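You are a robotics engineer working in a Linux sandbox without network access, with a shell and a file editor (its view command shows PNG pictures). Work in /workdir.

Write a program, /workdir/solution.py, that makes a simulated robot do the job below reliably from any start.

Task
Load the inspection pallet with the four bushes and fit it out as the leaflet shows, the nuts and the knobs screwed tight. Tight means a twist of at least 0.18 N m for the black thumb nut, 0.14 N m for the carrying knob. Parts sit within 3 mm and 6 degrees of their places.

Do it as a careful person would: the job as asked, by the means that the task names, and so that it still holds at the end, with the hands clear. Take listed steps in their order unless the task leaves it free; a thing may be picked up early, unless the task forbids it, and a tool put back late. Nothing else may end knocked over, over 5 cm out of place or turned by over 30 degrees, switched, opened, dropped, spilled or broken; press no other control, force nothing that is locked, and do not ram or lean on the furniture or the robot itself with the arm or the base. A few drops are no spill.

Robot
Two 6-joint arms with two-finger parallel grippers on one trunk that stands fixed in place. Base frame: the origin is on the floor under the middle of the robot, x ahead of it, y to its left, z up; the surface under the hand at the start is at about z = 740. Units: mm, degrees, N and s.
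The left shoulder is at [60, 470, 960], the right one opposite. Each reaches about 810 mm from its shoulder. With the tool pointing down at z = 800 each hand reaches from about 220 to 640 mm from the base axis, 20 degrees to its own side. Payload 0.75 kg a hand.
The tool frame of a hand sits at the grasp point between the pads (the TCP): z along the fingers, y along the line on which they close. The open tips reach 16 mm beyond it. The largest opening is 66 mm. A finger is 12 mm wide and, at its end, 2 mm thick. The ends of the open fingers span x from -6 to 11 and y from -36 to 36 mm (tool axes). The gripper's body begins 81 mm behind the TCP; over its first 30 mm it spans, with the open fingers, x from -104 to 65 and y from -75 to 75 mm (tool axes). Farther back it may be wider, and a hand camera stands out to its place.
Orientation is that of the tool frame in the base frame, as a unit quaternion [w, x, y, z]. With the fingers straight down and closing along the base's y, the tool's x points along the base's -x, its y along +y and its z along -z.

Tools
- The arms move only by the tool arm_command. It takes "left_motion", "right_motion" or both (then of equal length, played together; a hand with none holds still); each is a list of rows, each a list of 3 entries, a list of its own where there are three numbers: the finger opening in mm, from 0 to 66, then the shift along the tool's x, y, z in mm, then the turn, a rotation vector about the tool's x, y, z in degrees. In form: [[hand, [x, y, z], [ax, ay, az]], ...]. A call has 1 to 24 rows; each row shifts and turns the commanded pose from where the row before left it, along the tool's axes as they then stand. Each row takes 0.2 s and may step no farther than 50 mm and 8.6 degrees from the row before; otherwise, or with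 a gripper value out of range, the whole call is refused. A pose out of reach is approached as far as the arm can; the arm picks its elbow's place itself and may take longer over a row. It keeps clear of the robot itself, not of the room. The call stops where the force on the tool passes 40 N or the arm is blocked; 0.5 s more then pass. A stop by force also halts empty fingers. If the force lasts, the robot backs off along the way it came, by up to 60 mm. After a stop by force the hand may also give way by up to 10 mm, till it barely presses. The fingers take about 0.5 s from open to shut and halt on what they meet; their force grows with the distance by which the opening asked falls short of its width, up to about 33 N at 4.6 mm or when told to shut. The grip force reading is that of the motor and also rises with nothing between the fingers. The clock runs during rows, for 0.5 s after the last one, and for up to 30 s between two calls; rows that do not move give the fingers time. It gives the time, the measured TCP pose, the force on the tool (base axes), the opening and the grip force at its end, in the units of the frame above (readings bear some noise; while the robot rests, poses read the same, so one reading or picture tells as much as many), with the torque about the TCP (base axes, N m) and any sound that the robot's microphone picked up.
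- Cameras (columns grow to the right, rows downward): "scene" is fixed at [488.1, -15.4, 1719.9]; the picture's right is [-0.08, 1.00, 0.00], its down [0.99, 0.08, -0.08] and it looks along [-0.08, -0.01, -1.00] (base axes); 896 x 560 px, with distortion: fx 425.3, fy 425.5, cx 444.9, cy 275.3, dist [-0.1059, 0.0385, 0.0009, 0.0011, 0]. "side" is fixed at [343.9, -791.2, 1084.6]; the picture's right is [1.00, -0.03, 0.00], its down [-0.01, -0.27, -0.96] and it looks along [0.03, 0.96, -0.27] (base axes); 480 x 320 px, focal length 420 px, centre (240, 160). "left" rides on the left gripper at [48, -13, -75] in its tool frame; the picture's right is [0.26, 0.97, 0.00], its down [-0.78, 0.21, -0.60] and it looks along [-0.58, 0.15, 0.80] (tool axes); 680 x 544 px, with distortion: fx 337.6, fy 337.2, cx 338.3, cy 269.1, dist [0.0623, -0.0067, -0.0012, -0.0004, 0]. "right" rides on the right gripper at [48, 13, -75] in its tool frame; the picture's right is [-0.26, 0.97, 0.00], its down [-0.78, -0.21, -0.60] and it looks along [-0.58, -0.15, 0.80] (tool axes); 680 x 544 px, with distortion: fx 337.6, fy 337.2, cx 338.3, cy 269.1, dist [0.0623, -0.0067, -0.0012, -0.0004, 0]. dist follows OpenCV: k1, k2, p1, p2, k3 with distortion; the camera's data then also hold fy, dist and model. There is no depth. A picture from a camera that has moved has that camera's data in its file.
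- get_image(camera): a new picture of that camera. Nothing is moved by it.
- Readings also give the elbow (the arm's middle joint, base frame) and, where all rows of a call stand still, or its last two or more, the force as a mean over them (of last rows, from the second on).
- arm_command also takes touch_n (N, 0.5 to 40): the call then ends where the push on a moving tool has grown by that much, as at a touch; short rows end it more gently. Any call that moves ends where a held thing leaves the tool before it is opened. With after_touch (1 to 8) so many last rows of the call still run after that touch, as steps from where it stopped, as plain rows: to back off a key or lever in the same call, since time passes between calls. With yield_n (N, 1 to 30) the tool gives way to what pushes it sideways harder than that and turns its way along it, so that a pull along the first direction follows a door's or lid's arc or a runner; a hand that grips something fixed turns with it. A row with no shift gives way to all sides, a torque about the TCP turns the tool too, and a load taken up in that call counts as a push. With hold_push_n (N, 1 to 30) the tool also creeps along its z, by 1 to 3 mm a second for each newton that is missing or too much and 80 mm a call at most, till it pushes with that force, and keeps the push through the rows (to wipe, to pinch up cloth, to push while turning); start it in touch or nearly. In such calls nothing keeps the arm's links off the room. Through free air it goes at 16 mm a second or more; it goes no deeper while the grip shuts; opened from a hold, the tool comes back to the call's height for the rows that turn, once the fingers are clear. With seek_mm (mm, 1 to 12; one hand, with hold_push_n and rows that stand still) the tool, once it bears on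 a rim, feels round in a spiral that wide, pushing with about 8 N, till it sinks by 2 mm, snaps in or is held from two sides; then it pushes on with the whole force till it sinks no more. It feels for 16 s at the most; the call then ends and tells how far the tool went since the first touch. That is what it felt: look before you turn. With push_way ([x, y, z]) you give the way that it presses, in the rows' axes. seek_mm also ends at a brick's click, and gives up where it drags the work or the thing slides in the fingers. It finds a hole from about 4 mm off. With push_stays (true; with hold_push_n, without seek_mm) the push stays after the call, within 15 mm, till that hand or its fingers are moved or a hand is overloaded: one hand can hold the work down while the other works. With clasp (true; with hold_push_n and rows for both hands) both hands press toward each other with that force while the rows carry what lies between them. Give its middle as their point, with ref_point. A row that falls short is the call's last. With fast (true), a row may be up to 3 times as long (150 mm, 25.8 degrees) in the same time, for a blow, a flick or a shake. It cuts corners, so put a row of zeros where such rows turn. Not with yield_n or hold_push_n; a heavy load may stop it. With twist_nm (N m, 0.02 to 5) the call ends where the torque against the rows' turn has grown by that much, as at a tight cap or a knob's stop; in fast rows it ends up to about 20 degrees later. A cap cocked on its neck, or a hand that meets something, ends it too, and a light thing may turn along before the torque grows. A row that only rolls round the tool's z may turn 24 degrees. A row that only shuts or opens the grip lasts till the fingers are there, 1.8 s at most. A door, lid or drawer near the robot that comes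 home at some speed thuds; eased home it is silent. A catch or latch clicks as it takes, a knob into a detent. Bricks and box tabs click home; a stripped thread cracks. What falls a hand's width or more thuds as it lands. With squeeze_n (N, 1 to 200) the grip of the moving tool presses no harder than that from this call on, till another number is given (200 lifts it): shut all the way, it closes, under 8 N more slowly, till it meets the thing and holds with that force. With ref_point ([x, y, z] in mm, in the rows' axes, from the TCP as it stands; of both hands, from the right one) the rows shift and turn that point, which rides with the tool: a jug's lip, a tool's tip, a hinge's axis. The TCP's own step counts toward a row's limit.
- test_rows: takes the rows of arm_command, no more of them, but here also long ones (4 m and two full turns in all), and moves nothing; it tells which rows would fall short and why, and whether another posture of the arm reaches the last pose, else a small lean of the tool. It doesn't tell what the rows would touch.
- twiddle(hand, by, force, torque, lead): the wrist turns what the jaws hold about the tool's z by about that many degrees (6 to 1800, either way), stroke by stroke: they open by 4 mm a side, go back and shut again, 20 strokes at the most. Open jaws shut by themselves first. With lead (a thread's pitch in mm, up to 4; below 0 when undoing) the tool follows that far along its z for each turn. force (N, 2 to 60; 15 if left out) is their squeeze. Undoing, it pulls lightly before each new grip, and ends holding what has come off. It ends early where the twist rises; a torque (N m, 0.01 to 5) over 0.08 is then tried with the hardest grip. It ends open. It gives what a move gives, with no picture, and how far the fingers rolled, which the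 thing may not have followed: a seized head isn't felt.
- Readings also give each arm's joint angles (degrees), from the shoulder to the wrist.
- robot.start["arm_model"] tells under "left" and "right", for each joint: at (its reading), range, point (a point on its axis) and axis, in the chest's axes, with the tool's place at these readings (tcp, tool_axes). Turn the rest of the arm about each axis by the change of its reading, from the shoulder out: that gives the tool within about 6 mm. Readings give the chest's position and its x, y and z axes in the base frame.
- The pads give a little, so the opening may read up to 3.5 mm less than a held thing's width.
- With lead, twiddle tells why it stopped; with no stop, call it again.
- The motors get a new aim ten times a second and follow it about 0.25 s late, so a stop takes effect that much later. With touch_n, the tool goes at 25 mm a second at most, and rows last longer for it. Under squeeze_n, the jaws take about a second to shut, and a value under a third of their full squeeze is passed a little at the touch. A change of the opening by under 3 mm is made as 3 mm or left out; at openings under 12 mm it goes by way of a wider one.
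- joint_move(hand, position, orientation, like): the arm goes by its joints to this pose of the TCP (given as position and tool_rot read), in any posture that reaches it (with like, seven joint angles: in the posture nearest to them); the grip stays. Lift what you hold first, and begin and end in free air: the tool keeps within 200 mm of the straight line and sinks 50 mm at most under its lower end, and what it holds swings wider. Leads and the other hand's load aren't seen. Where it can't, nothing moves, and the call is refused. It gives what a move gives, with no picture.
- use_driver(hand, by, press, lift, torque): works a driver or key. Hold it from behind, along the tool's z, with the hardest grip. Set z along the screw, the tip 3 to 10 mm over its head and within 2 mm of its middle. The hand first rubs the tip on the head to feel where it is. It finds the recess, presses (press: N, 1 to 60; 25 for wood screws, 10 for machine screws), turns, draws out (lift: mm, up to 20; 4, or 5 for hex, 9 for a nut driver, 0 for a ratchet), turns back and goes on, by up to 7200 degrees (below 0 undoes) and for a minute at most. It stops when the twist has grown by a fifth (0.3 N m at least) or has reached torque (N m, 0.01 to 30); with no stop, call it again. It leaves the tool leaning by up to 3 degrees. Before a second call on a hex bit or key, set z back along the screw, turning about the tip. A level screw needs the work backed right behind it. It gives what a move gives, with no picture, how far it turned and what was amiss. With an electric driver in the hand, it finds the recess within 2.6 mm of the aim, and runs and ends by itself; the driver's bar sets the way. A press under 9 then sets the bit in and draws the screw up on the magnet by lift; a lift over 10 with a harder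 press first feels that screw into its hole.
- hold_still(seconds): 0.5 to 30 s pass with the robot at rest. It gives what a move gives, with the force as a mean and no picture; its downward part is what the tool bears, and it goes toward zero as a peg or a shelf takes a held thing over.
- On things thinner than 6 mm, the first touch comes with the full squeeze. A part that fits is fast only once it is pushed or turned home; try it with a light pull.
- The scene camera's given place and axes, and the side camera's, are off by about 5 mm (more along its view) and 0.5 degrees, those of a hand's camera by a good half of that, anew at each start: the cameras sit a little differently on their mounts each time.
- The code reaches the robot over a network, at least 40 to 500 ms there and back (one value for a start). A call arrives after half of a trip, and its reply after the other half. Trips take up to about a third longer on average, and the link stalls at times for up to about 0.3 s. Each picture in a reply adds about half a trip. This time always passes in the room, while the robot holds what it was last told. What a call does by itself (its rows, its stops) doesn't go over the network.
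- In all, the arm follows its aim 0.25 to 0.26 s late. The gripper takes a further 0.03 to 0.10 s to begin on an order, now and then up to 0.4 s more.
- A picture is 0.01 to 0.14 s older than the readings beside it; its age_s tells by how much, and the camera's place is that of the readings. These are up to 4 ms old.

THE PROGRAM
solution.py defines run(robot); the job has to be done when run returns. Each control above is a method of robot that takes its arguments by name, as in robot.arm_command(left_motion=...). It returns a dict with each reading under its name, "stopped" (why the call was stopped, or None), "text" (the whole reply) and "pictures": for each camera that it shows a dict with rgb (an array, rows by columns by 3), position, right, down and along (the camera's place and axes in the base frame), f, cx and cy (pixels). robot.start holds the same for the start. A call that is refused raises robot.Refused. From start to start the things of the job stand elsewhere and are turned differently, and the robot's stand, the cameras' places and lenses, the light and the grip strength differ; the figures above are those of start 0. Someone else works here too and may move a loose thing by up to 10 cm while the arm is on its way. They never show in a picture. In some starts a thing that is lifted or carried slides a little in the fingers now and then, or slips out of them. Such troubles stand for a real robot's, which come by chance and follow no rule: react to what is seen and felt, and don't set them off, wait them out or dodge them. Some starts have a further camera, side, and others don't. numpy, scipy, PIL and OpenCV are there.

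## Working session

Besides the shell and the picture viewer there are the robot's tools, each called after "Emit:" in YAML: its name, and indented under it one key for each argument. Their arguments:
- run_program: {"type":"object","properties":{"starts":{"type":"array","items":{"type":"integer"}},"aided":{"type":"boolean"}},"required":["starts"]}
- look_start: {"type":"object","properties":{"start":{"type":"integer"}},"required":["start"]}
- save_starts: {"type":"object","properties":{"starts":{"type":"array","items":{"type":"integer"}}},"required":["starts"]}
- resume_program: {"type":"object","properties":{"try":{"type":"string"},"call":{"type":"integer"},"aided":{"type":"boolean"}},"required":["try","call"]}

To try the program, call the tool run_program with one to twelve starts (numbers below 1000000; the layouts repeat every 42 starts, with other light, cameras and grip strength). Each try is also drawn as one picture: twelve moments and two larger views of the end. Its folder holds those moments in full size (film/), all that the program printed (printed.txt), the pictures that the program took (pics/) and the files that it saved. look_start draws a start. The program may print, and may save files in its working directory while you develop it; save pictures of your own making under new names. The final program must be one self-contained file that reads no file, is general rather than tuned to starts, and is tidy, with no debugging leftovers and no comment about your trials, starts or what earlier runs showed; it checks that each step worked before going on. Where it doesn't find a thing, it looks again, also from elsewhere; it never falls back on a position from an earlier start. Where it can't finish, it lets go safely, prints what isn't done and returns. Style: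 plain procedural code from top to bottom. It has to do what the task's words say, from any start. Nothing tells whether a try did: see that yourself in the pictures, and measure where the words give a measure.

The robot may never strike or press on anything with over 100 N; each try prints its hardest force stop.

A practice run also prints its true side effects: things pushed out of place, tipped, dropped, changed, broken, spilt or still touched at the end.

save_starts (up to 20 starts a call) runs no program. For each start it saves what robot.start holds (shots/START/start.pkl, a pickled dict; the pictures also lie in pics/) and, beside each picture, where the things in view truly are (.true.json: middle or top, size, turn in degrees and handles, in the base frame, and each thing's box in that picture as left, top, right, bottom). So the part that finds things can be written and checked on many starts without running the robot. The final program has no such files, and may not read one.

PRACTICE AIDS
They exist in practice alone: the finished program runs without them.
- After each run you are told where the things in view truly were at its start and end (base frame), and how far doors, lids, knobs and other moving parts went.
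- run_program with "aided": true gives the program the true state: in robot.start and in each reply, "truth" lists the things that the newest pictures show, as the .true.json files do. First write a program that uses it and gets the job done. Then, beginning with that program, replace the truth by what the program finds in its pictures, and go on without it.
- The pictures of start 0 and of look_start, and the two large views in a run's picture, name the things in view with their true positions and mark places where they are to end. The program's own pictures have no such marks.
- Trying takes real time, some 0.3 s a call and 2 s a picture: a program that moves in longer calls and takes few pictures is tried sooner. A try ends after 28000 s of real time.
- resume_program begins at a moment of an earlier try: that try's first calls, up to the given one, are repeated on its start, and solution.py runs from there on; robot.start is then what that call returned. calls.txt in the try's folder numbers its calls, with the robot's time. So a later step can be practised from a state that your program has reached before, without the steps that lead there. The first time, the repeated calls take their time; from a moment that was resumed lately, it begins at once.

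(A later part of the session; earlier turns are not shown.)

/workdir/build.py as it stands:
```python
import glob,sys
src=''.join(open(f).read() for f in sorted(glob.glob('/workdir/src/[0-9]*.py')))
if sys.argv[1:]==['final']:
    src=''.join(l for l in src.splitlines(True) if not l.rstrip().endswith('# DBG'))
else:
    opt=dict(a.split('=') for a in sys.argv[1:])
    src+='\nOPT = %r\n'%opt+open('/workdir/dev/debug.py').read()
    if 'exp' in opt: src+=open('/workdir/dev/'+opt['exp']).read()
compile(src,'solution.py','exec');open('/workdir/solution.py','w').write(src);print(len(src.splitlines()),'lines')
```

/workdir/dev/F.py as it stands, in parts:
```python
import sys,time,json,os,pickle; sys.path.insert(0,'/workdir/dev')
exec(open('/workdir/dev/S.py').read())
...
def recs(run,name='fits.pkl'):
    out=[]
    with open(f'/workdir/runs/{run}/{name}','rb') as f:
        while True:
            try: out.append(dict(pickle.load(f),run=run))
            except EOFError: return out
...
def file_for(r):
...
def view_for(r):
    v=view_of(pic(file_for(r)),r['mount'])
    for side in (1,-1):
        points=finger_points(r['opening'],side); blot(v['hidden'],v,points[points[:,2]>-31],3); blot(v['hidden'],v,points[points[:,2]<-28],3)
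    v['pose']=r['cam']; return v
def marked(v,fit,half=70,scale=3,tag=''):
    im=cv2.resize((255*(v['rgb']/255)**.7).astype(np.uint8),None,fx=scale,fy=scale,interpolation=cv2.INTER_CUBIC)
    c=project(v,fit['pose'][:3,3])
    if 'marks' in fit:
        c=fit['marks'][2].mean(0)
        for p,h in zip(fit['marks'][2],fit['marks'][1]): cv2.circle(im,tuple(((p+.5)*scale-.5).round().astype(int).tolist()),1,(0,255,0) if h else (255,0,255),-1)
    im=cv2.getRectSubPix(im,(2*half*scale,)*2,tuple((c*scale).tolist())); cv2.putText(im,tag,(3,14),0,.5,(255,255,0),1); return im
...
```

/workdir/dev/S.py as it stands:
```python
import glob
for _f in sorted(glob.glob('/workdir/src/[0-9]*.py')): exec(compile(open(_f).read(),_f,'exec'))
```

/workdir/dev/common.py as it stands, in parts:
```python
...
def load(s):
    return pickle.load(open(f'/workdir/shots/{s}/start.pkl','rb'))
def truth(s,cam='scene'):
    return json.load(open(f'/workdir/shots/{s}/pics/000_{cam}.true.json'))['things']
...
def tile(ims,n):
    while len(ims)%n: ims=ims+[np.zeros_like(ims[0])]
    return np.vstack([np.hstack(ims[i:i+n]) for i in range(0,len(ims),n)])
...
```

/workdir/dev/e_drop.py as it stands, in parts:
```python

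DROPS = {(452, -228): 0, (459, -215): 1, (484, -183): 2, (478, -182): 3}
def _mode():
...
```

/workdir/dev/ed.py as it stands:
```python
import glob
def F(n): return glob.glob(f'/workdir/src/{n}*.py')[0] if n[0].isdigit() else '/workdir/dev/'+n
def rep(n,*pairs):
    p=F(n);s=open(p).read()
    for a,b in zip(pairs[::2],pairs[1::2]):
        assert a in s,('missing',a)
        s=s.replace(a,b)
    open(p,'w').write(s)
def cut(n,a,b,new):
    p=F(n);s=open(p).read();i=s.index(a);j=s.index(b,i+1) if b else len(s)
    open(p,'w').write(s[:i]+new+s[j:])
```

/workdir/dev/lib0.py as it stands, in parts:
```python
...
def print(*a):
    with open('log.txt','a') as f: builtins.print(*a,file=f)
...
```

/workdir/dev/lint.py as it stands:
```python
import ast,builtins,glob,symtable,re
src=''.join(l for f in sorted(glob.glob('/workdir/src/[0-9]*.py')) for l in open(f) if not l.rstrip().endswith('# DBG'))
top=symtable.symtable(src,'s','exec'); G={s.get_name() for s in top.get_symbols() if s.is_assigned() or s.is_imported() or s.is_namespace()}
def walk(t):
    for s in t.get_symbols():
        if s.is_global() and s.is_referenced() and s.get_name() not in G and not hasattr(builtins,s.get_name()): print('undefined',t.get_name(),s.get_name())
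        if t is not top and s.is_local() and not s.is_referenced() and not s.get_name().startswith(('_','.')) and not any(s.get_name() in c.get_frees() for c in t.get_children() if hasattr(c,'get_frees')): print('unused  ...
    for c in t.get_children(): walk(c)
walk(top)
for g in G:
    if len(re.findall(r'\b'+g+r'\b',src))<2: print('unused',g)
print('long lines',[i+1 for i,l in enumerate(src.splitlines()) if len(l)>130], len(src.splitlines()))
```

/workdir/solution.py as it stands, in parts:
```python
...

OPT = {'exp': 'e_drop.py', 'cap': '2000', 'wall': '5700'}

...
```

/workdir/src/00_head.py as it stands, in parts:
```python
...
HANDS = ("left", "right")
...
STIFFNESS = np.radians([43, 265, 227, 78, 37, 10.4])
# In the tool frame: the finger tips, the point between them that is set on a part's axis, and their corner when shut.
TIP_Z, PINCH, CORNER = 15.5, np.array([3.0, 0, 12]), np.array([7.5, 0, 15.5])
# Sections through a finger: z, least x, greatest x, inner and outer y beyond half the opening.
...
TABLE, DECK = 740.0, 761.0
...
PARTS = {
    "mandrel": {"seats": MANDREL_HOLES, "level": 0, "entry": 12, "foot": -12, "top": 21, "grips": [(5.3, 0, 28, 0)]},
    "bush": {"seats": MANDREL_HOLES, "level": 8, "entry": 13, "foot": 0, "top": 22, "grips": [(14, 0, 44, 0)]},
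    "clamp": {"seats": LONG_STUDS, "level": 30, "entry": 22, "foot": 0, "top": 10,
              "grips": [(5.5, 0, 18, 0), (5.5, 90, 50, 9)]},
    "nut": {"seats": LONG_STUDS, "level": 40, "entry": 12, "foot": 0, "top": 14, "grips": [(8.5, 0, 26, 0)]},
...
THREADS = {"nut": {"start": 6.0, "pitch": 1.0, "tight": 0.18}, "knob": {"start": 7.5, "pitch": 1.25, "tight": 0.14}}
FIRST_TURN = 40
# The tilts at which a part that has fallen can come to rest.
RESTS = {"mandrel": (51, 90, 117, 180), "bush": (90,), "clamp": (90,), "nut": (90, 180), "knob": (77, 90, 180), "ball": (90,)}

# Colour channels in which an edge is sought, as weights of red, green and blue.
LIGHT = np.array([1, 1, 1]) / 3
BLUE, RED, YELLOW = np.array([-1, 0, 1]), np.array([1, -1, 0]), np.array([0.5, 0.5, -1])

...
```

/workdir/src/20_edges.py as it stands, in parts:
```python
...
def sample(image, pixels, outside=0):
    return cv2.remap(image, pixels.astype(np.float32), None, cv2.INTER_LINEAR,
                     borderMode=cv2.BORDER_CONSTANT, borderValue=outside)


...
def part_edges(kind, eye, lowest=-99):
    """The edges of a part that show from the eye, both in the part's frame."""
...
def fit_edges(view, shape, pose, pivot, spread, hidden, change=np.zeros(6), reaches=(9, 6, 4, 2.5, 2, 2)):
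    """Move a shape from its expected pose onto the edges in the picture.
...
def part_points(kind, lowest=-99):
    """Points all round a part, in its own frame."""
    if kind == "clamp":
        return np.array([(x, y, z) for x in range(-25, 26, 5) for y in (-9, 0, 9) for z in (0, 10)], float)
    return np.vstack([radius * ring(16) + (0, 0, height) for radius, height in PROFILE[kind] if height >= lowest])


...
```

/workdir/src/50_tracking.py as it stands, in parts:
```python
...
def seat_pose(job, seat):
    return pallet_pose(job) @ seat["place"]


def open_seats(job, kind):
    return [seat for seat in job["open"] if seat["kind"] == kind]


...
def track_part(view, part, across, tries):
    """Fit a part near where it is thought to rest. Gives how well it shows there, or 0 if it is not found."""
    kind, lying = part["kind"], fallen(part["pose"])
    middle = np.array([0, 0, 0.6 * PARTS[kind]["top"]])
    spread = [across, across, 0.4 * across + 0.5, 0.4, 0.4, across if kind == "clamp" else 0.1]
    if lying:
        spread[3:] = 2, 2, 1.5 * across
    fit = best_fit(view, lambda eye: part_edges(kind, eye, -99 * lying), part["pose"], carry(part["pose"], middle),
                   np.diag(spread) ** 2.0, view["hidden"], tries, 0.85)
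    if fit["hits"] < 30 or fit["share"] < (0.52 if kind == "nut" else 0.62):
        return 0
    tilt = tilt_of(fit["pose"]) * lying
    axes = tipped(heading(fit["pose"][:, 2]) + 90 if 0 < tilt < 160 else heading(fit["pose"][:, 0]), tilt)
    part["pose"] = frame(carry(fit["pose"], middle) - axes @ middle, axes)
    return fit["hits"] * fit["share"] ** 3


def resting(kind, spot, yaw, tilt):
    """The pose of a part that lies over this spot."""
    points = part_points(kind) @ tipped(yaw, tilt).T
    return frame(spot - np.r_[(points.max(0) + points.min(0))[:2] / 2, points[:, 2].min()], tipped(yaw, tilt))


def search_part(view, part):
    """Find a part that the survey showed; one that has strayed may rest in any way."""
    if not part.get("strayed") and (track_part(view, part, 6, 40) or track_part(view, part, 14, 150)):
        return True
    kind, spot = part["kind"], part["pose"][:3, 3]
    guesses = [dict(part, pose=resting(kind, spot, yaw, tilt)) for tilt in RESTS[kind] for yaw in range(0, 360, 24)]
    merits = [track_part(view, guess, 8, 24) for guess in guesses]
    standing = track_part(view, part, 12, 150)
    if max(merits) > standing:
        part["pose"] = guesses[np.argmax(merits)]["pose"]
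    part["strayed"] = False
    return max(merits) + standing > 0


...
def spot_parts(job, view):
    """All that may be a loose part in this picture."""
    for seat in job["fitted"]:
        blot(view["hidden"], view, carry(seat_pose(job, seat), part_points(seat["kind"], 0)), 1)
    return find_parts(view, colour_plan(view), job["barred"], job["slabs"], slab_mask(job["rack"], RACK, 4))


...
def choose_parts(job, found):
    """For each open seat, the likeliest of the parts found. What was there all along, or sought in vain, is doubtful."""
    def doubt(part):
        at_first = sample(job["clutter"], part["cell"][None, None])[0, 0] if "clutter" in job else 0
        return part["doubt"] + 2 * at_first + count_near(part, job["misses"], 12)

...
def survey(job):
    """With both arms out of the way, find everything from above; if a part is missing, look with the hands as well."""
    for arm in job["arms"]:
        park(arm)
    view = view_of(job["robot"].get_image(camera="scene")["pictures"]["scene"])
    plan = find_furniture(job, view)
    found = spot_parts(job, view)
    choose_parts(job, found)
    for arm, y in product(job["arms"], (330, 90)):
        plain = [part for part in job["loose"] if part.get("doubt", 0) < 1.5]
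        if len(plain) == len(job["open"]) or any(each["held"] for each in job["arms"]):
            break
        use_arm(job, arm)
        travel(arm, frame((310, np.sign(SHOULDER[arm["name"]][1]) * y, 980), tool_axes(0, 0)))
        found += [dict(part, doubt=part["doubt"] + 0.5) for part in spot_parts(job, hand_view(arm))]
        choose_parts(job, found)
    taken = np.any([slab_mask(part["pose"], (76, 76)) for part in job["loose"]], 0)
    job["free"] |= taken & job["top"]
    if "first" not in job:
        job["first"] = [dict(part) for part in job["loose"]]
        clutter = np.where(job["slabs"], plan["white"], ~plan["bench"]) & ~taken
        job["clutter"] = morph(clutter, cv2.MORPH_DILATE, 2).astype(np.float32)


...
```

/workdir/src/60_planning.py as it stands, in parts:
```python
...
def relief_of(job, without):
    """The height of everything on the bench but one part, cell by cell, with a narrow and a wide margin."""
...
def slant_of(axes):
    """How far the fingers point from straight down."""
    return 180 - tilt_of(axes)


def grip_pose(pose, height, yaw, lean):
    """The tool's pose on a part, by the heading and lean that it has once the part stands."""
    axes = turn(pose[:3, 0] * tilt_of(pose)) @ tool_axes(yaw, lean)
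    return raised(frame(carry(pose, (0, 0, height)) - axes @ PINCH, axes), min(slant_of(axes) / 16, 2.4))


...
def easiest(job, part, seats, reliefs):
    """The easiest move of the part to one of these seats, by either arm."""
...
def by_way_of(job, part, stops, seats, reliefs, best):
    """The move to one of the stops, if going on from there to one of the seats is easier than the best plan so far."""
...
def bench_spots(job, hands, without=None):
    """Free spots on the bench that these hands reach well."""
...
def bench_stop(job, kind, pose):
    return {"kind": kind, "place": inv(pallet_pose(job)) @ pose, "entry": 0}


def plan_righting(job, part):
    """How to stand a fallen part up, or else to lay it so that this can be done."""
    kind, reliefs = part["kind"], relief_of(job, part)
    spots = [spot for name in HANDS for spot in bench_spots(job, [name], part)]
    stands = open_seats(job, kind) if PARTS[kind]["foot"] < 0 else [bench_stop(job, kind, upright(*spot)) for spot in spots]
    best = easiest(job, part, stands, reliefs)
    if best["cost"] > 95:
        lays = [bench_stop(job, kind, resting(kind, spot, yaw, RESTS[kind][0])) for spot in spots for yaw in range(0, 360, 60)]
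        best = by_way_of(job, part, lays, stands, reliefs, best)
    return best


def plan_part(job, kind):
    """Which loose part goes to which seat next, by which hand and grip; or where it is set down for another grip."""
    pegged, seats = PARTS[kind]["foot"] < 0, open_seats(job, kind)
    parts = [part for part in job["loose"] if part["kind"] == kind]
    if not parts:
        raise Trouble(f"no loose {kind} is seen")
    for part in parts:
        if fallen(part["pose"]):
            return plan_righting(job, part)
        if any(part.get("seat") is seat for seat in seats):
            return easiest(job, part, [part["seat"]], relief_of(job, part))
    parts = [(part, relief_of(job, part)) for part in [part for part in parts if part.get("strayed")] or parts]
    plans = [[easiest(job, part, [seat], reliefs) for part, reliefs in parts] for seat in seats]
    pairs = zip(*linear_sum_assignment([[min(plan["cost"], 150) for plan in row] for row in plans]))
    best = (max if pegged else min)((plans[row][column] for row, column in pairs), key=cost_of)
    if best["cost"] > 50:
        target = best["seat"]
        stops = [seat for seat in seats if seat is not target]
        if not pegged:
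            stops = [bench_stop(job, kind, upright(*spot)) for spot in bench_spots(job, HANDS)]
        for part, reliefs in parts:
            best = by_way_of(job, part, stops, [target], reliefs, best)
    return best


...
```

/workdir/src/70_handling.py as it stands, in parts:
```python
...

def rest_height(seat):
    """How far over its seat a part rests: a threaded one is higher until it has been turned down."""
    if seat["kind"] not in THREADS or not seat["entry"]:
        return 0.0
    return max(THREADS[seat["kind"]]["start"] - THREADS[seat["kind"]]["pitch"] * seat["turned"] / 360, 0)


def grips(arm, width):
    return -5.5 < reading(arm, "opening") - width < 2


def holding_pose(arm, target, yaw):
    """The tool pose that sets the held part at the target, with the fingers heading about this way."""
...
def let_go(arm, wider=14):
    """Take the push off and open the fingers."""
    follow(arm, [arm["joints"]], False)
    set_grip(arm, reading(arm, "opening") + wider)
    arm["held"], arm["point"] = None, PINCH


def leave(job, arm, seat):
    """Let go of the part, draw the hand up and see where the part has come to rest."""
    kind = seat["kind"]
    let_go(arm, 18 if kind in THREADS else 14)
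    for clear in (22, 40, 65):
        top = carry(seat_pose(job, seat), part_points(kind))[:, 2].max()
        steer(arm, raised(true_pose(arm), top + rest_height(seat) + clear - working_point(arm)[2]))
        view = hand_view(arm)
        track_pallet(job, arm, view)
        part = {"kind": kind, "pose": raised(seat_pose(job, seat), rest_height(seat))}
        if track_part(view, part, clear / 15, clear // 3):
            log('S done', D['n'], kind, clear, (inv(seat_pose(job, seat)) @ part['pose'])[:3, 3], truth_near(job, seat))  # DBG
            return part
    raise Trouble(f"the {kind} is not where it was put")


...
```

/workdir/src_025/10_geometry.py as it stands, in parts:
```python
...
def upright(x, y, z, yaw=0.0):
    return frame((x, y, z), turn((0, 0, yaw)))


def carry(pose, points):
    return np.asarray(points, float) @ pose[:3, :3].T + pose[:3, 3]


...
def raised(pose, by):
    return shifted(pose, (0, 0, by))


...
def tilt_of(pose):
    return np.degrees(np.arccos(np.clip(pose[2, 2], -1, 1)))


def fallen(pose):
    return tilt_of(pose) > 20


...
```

```bash
cd /workdir; cat > /tmp/e2.py <<'E'
import sys; sys.path.insert(0,'/workdir/dev')
from ed import *
cut('00','# The tilts at which a part that has fallen','\n\n# Colour','''# The tilts at which a part that has fallen rests on a flat top, the one that is easiest to stand up first,
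# and further tilts at which it may be propped on something.
RESTS = {"mandrel": (51, 115), "bush": (90,), "clamp": (90,), "nut": (90, 180), "knob": (77, 180), "ball": (90,)}
PROPS = {"mandrel": (28, 85), "bush": (30, 55), "clamp": (45,), "nut": (40,), "knob": (35, 100), "ball": (30, 60)}''')
rep('50','''        spread[3:] = 2, 2, 1.5 * across
''','''        spread[3:] = max(2, 0.7 * across), max(2, 0.7 * across), 1.5 * across
''','''    if fit["hits"] < 30 or fit["share"] < (0.52 if kind == "nut" else 0.62):
        return 0
''','''    if fit["hits"] < 30 or fit["share"] < (0.52 if kind == "nut" else 0.62):
        return 0
    if fallen(fit["pose"]) != lying or carry(fit["pose"], part_points(kind))[:, 2].min() < TABLE - 10:
        return 0
''','''    guesses = [dict(part, pose=resting(kind, spot, yaw, tilt)) for tilt in RESTS[kind] for yaw in range(0, 360, 24)]
''','''    guesses = [dict(part, pose=resting(kind, spot, yaw, tilt))
               for tilt in RESTS[kind] + PROPS[kind] for yaw in range(0, 360, 24)]
''')
rep('10','return tilt_of(pose) > 20','return tilt_of(pose) > 16')
cut('60','def plan_righting','def plan_part','''def plan_righting(job, part):
    """How to stand a fallen part up; or else to lay it so that this can be done; or, before that, to lay it in the open."""
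    kind, reliefs = part["kind"], relief_of(job, part)
    spots = [spot for name in HANDS for spot in bench_spots(job, [name], part)]

    def lays(tilt, places):
        return [bench_stop(job, kind, resting(kind, spot, yaw, tilt)) for spot in places for yaw in range(0, 360, 60)]

    stands = open_seats(job, kind) if PARTS[kind]["foot"] < 0 else [bench_stop(job, kind, upright(*spot)) for spot in spots]
    best = easiest(job, part, stands, reliefs)
    if best["cost"] > 95:
        best = by_way_of(job, part, lays(RESTS[kind][0], spots), stands, reliefs, best)
    if best["cost"] > 140:
        best = by_way_of(job, part, lays(RESTS[kind][-1], spots[::2]), lays(RESTS[kind][0], spots[::3]), reliefs, best)
    return best


''')
E
python3 /tmp/e2.py; cat > /tmp/t11.py <<'E'
exec(open('/workdir/dev/F.py').read())
log=lambda *a:None
run=sys.argv[1]; R=recs(run); ims=[]
for n in map(int,sys.argv[2:]):
    r=next(r for r in R if r['n']>=n and r['who']=='track_part'); 
    if not file_for(r): print(n,'no file'); continue
    v=view_for(r); part={'kind':r['kind'],'pose':upright(*r['prior'][:3,3]),'strayed':True}
    c=carry(r['prior'],part_points(r['kind'])); part['pose']=upright(*((c.max(0)+c.min(0))/2)[:2],c[:,2].min())
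    t=time.time(); ok=search_part(v,part); print(run,r['n'],r['kind'],ok,part['pose'][:3,3],round(tilt_of(part['pose'])),'%.0fs'%(time.time()-t))
    f=fit_edges(v,lambda e:part_edges(r['kind'],e),part['pose'],part['pose'][:3,3],np.eye(6)*.01,v['hidden']); ims.append(marked(v,f,60,2,'%d %.2f'%(r['n'],f['share'])))
cv2.imwrite('/workdir/v/%s.png'%run,tile(ims,5)[...,::-1])
E
python3 /tmp/t11.py 025_start36 51 72 103 & python3 /tmp/t11.py 025_start29 1807 411 144 268; wait
```

```text
025_start36 52 mandrel True [ 333.58 -358.82  768.44] 25 20s
025_start36 73 mandrel True [ 333.62 -359.07  768.46] 25 22s
025_start36 104 mandrel True [ 333.12 -359.49  768.74] 22 21s
025_start29 1809 ball True [ 544.9  -456.25  739.54] 87 13s
025_start29 412 bush True [ 391.08 -132.26  755.63] 44 10s
025_start29 145 mandrel True [ 408.4  -364.83  774.9 ] 115 22s
025_start29 269 mandrel True [ 448.29 -350.03  768.96] 54 21s
```

```bash
cd /workdir; cat > /tmp/t12.py <<'E'
exec(open('/workdir/dev/F.py').read())
for f in sys.argv[1:]:
    job=pickle.load(open('/workdir/runs/025_start%s/job_%04d.pkl'%(f.split(':')[0],int(f.split(':')[1])),'rb'))
    for a in job['arms']: a['errors']=job['errors'][a['first']:a['first']+9]
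    kind=job['open'][0]['kind']
    for k in range(4):
        t=time.time(); p=plan_part(job,kind)
        if p['cost']==np.inf: print(f,'none'); break
        sp=seat_pose(job,p['seat'])
        print(f,kind,p['arm']['name'],'cost %.0f lean %d'%(p['cost'],p['lean']),p['part']['pose'][:3,3].round(),round(tilt_of(p['part']['pose'])),'slant %.0f'%slant_of(grip_pose(p['part']['pose'],p['height'],p['take'],p['lean'])),'->',sp[:3,3].round(),round(tilt_of(sp)),'slant %.0f'%slant_of(grip_pose(sp,p['height'],p['put'],p['lean'])),'%.1fs'%(time.time()-t))
        if not fallen(sp): break
        p['part']['pose']=sp
E
python3 /tmp/t12.py 2:174 2:198 2:252 29:39 & python3 /tmp/t12.py 29:145 35:865 29:1261 35:1015; wait; python3 dev/t_plan.py 2 35 | tail -4 | cut -c1-400
```

```text
2:174 mandrel right cost 196 lean 80 [ 437. -246.  778.] 115 slant 35 -> [ 426. -713.  751.] 51 slant 29 16.5s
2:174 mandrel right cost 17 lean 20 [ 426. -713.  751.] 51 slant 31 -> [ 490. -185.  761.] 0 slant 20 0.5s
2:198 mandrel right cost 81 lean -135 [ 417. -175.  778.] 123 slant 12 -> [289. -14. 756.] 115 slant 20 18.1s
2:198 mandrel right cost 75 lean -55 [289. -14. 756.] 115 slant 60 -> [ 418. -187.  761.] 0 slant 55 0.3s
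2:252 mandrel right cost 186 lean -115 [ 404. -360.  755.] 115 slant 0 -> [ 477. -534.  756.] 115 slant 0 8.4s
2:252 mandrel right cost 73 lean 65 [ 477. -534.  756.] 115 slant 50 -> [ 418. -187.  761.] 0 slant 65 0.2s
29:39 mandrel left cost 182 lean 115 [270. -27. 756.] 115 slant 0 -> [354.  29. 756.] 115 slant 0 27.7s
29:39 mandrel right cost 91 lean 65 [354.  29. 756.] 115 slant 50 -> [ 431. -139.  761.] 0 slant 65 0.5s
29:145 mandrel right cost 128 lean -110 [ 408. -365.  775.] 115 slant 5 -> [ 444. -661.  751.] 51 slant 59 8.6s
29:145 mandrel right cost 17 lean 15 [ 444. -661.  751.] 51 slant 36 -> [ 431. -139.  761.] 0 slant 15 0.6s
35:865 knob right cost 224 lean -180 [ 373. -211.  781.] 179 slant 1 -> [ 328. -138.  780.] 180 slant 0 32.3s
35:865 knob right cost 124 lean 135 [ 328. -138.  780.] 180 slant 45 -> [ 418. -722.  748.] 77 slant 58 12.1s
35:865 knob right cost 32 lean -40 [ 418. -722.  748.] 77 slant 37 -> [ 328. -138.  740.] 0 slant 40 1.0s
29:1261 clamp right cost 101 lean 95 [441. -43. 749.] 91 slant 4 -> [ 414. -699.  749.] 90 slant 5 11.3s
29:1261 clamp right cost 53 lean 55 [ 414. -699.  749.] 90 slant 35 -> [ 418. -702.  740.] 0 slant 55 0.4s
35:1015 ball right cost 100 lean -90 [ 494. -418.  764.] 90 slant 0 -> [ 418. -713.  747.] 90 slant 0 26.3s
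35:1015 ball right cost 46 lean 45 [ 418. -713.  747.] 90 slant 45 -> [ 513. -117.  761.] 0 slant 45 0.8s
2  12s
35  13s
```

```bash
cd /workdir; cat > /tmp/e3.py <<'E'
import sys; sys.path.insert(0,'/workdir/dev')
from ed import *
rep('00','''# In the tool frame: the finger tips, the point between them that is set on a part's axis, and their corner when shut.
TIP_Z, PINCH, CORNER = 15.5, np.array([3.0, 0, 12]), np.array([7.5, 0, 15.5])''','''# In the tool frame: the finger tips, and the point between them that is set on a part's axis.
TIP_Z, PINCH = 15.5, np.array([3.0, 0, 12])''')
rep('50','''        at_first = sample(job["clutter"], part["cell"][None, None])[0, 0] if "clutter" in job else 0
''','''        at_first = sample(job["clutter"], part["cell"][None, None])[0, 0] if "clutter" in job and "cell" in part else 0
''','''    found = spot_parts(job, view)
    choose_parts(job, found)
''','''    found = spot_parts(job, view) + [dict(part_in(job, seat), doubt=1.4) for seat in job["open"] if seat.get("tried")]
    choose_parts(job, found)
''','''def open_seats(job, kind):''','''def rest_height(seat):
    """How far over its seat a part rests: a threaded one is higher until it has been turned down."""
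    if seat["kind"] not in THREADS or not seat["entry"]:
        return 0.0
    return max(THREADS[seat["kind"]]["start"] - THREADS[seat["kind"]]["pitch"] * seat["turned"] / 360, 0)


def part_in(job, seat):
    return {"kind": seat["kind"], "pose": raised(seat_pose(job, seat), rest_height(seat))}


def open_seats(job, kind):''')
cut('70','def rest_height','def grips','')
rep('70','''        part = {"kind": kind, "pose": raised(seat_pose(job, seat), rest_height(seat))}
''','''        part = part_in(job, seat)
''','''    part = {"kind": kind, "pose": raised(seat_pose(job, seat), rest_height(seat))}
''','''    part = part_in(job, seat)
''','''    kind = seat["kind"]
    let_go(arm, 18''','''    kind, seat["tried"] = seat["kind"], True
    let_go(arm, 18''')
rep('e_drop.py','DROPS = {(452, -228): 0, (459, -215): 1, (484, -183): 2, (478, -182): 3}','DROPS = {(452, -86): 0, (474, -130): 1, (509, -165): 2, (506, -127): 3}')
E
python3 /tmp/e3.py; python3 - <<'E'
import sys; sys.path.insert(0,'/workdir/dev')
from common import truth
for s in (5,23,3,7): print(s,[t['centre'] for t in truth(s) if 'pallet' in t['name']][:1])
E
python3 dev/t_plan.py 37 4 0 5| cut -c1-300 & python3 dev/t_plan.py 6 27 39 7 | cut -c1-300; wait; python3 build.py final; python3 dev/lint.py | grep -v "unused local"
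```

```text
5 [[452.0, -86.0, 777.0]]
23 [[474.0, -130.0, 777.0]]
3 [[509.0, -165.0, 777.0]]
7 [[506.0, -127.0, 777.0]]
6 buR57/40 clL86/24RELAY nuR17/4(r12:150)[r12:15] nuR28/24(r28:95)[r36:30] knL19/28(l32:80) baR83/40^ 17s
27 nuL22/16(l20:115)[l24:20] nuR31/28(r32:80)[r36:42] baR76/8RELAY baR77/44^ 18s
39 maR64/12RELAY nuR28/24(r28:90)[r32:22] nuR45/36(l20:105)[l32:30] baR71/36RELAY 20s
7 nuR15/12(r12:160)[r16:10] 14s
37 maR54/40 buL52/8RELAY buL81/20RELAY clR71/48 nuR16/16(r20:125)[r24:18] nuR30/28(r32:80)[l0:inf] knR112/0RELAY(l48:40) baR238/52^ 23s
4 buL62/28RELAY buL111/36RELAY nuR16/8(r16:145)[r16:16] nu-0/0(r28:80)[r36:49] knL63/48(l48:50) baR150/44^ 19s
0 nuL18/16(l20:120)[l28:26] nuR22/12(r16:150)[r16:16] baR97/0RELAY 16s
5  14s
1563 lines
unused run
long lines [] 1563
```

```bash
cd /workdir; cat dev/t_plan.py; grep "^SPLAN" runs/025_start4/log.txt | cut -c1-140 | head -24; grep -h "   !" runs/02[0-5]_start*/log.txt | grep -v "left the\|passed 40\|force" | cut -c1-260 | sed 's/[0-9]\+/N/g' | sort | uniq -c | sort -rn | head
```

```text
import sys,time; sys.path.insert(0,'/workdir/dev')
exec(open('/workdir/dev/S.py').read())
from common import load,truth
KN={'blue mandrel':('mandrel',760),'turned bush':('bush',740),'datum ball':('ball',760),'bridge clamp':('clamp',740),'black thumb nut':('nut',740),'carrying knob':('knob',740)}
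park=use_arm=travel=lambda *a:None
def mk(s):
    global hand_view
    class R:
        start=load(s)
        def get_image(self,camera): return self.start
    job=new_job(R())
    hand_view=lambda arm: view_of(R.start['pictures']['scene'])
    try: survey(job)
    except Trouble as e: print(s,e); return
    job['loose']=[p for p in job['loose'] if p['doubt']<1.5]
    job['boards']=[b for b in job['boards'] if b[0][0,3]>430 and abs(heading(b[0][:,0]))<35]
    T=truth(s); job['errors'][18:]=*T[0]['centre'][:2],T[0]['yaw']
    for cam in ('scene','left','right'):
      for t in truth(s,cam):
        if t['name'] in KN:
            k,z=KN[t['name']]
            if not any(p['kind']==k and norm(p['pose'][:2,3]-t['centre'][:2])<20 for p in job['loose']): job['loose'].append({'kind':k,'pose':upright(*t['centre'][:2],z,t['yaw'])})
    return job
if __name__=='__main__':
  for s in map(int,sys.argv[1:]):
    job=mk(s); out=[]; t0=time.time()
    if job is None: continue
    while job['open']:
        kind=job['open'][0]['kind']
        try: p=plan_part(job,kind)
        except Trouble as e: p={'cost':0,'seat':job['open'][0],'part':None,'arm':{'name':'-'},'lean':0,'width':0}
        if p['cost']==np.inf: p=dict(p,cost=999,arm={'name':'-'},lean=0,width=0)
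        job['loose']=[q for q in job['loose'] if q is not p['part']]
        w='%s%s%d/%d'%(kind[:2],p['arm']['name'][0].upper(),p['cost'],p['lean'])+('^' if p['width']==13 else '')
        seat=p.get('then',p['seat']); bad=p['cost']>50 or '^' in w
        if 'then' in p: w+='RELAY'
        job['fitted'].append(seat); job['open']=[q for q in job['open'] if q is not seat]
        if kind in THREADS:
            try: q=plan_strokes(job,seat); w+='(%s%d:%d)'%(q['arm']['name'][0],q['lean'],q['first']-q['last']); bad|=q['first']-q['last']<95
            except Trouble: w+='(NO)'; bad=True
            if kind=='nut': q=plan_deep_strokes(job,seat); w+='[%s%d:%.0f]'%(q['arm']['name'][0],q['lean'],q['cost']); bad|=q['cost']>35 or q['lean']>8
        if bad: out.append(w)
    print(s,' '.join(out),'%.0fs'%(time.time()-t0),flush=True)
SPLAN 19 mandrel  28 right cost 41 lean 36 take -86 put -6 [ 446. -372.  760.] 0 -> [-42.  36.   0.] 0 2.1s
SPLAN 54 mandrel  28 right cost 13 lean 16 take -31 put -2 [ 499. -318.  760.] 0 -> [42. 36.  0.] 0 2.4s
SPLAN 81 mandrel  28 right cost 10 lean 16 take -37 put 38 [ 499. -371.  760.] 0 -> [-42. -36.   0.] 0 0.5s
SPLAN 111 mandrel  28 right cost 2 lean 4 take 21 put 23 [ 445. -318.  760.] 0 -> [ 42. -36.   0.] 0 0.1s
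SPLAN 141 bush  44 right cost 30 lean 28 take 69 put 8 [410. 112. 740.] 0 -> [42. 36.  8.] 0 3.2s
SPLAN 174 bush  44 right cost 31 lean 32 take 50 put -7 [499.  60. 740.] 0 -> [ 42. -36.   8.] 0 1.2s
SPLAN 205 bush RELAY 44 left cost 62 lean 28 take -32 put -83 [622. 116. 740.] 0 -> [-102. -186.  -21.] 0 3.4s
SPLAN 234 bush  44 right cost 13 lean 16 take 53 put 38 [411.  -1. 739.] 0 -> [-42. -36.   8.] 0 0.3s
SPLAN 267 bush RELAY 44 left cost 106 lean 40 take -38 put 17 [620.  39. 740.] 0 -> [-102. -184.  -21.] 0 1.3s
SPLAN 297 bush  44 right cost 31 lean 28 take 13 put 14 [411.  -3. 740.] 0 -> [-42.  36.   8.] 0 0.2s
SPLAN 330 clamp  18 right cost 17 lean 12 take 43 put -10 [439. -39. 740.] 0 -> [42.  0. 30.] 0 0.1s
SPLAN 361 clamp  18 right cost 40 lean 32 take 290 put -10 [ 372. -165.  740.] 0 -> [-42.   0.  30.] 0 0.0s
SPLAN 425 nut  26 right cost 15 lean 8 take 33 put 50 [ 442. -218.  740.] 0 -> [42.  0. 40.] 0 0.5s
SPLAN 468 nut  26 right cost 15 lean 8 take 3 put 50 [ 588. -444.  740.] 0 -> [42.  0. 40.] 0 0.2s
SPLAN 486 nut  26 right cost 15 lean 8 take 3 put 50 [ 588. -443.  740.] 0 -> [42.  0. 40.] 0 0.3s
SPLAN 505 nut  26 right cost 15 lean 8 take 3 put 50 [ 587. -444.  740.] 0 -> [42.  0. 40.] 0 0.3s
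SPLAN 524 nut  26 right cost 23 lean 12 take -91 put 50 [ 373. -420.  740.] 0 -> [42.  0. 40.] 0 0.5s
SPLAN 763 knob  28 right cost 1 lean 0 take 54 put 46 [353. -61. 740.] 0 -> [100.   0.   0.] 0 0.6s
SPLAN 920 knob  28 right cost 30 lean 36 take 16 put 59 [419.  57. 740.] 0 -> [-100.    0.    0.] 0 0.2s
SPLAN 1310 ball  14 right cost 22 lean 24 take -14 put 11 [ 607. -317.  760.] 0 -> [-100.   52.    0.] 0 1.2s
SPLAN 1342 ball  14 right cost 0 lean 0 take 11 put 46 [ 554. -371.  760.] 0 -> [-100.  -52.    0.] 0 0.4s
SPLAN 1371 ball  14 right cost 0 lean 0 take 17 put 25 [ 553. -318.  760.] 0 -> [100. -52.   0.] 0 0.1s
    254    ! N arm_command None ['stops so far: N, the hardest at N N']
    166    ! N arm_command None ['left hand out of reach, approached as far as the arm can: row N (row N: joint N at its end (N is at the shoulder); short by N.N mm and N.N degrees)']
     53    ! N arm_command None ['left hand out of reach, approached as far as the arm can: row N (row N: joint N, N at its end (N is at the shoulder); short by N.N mm and N.N degrees)']
     39    ! N arm_command None ["right hand out of reach, approached as far as the arm can: row N (row N: the arm would meet the robot's body; short by N.N mm and N.N degrees)"]
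     31    ! N arm_command None ['left hand out of reach, approached as far as the arm can: row N (row N: the arm is stretched; short by N.N mm and N.N degrees)']
     26    ! N arm_command None ['right hand out of reach, approached as far as the arm can: row N (row N: joint N, N at its end (N is at the shoulder); short by N.N mm and N.N degrees)']
     20    ! N arm_command stopped in row N (right hand): the torque grew by the amount asked; the commanded pose is now the measured one ['stopped in row N (right hand): the torque grew by the amount asked; the commanded pose is now the measured one']
     17    ! N arm_command None ["left hand out of reach, approached as far as the arm can: row N (row N: the arm would meet the robot's body; short by N.N mm and N.N degrees)"]
     11    ! N arm_command None ['heard: thud']
      8    ! N arm_command stopped in row N (left hand): the torque grew by the amount asked; the commanded pose is now the measured one ['stopped in row N (left hand): the torque grew by the amount asked; the commanded pose is now the measured one']
```

```bash
cd /workdir; python3 build.py exp=e_drop.py cap=2000 wall=5400; cp -r src src_026
```

```text
1729 lines
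```

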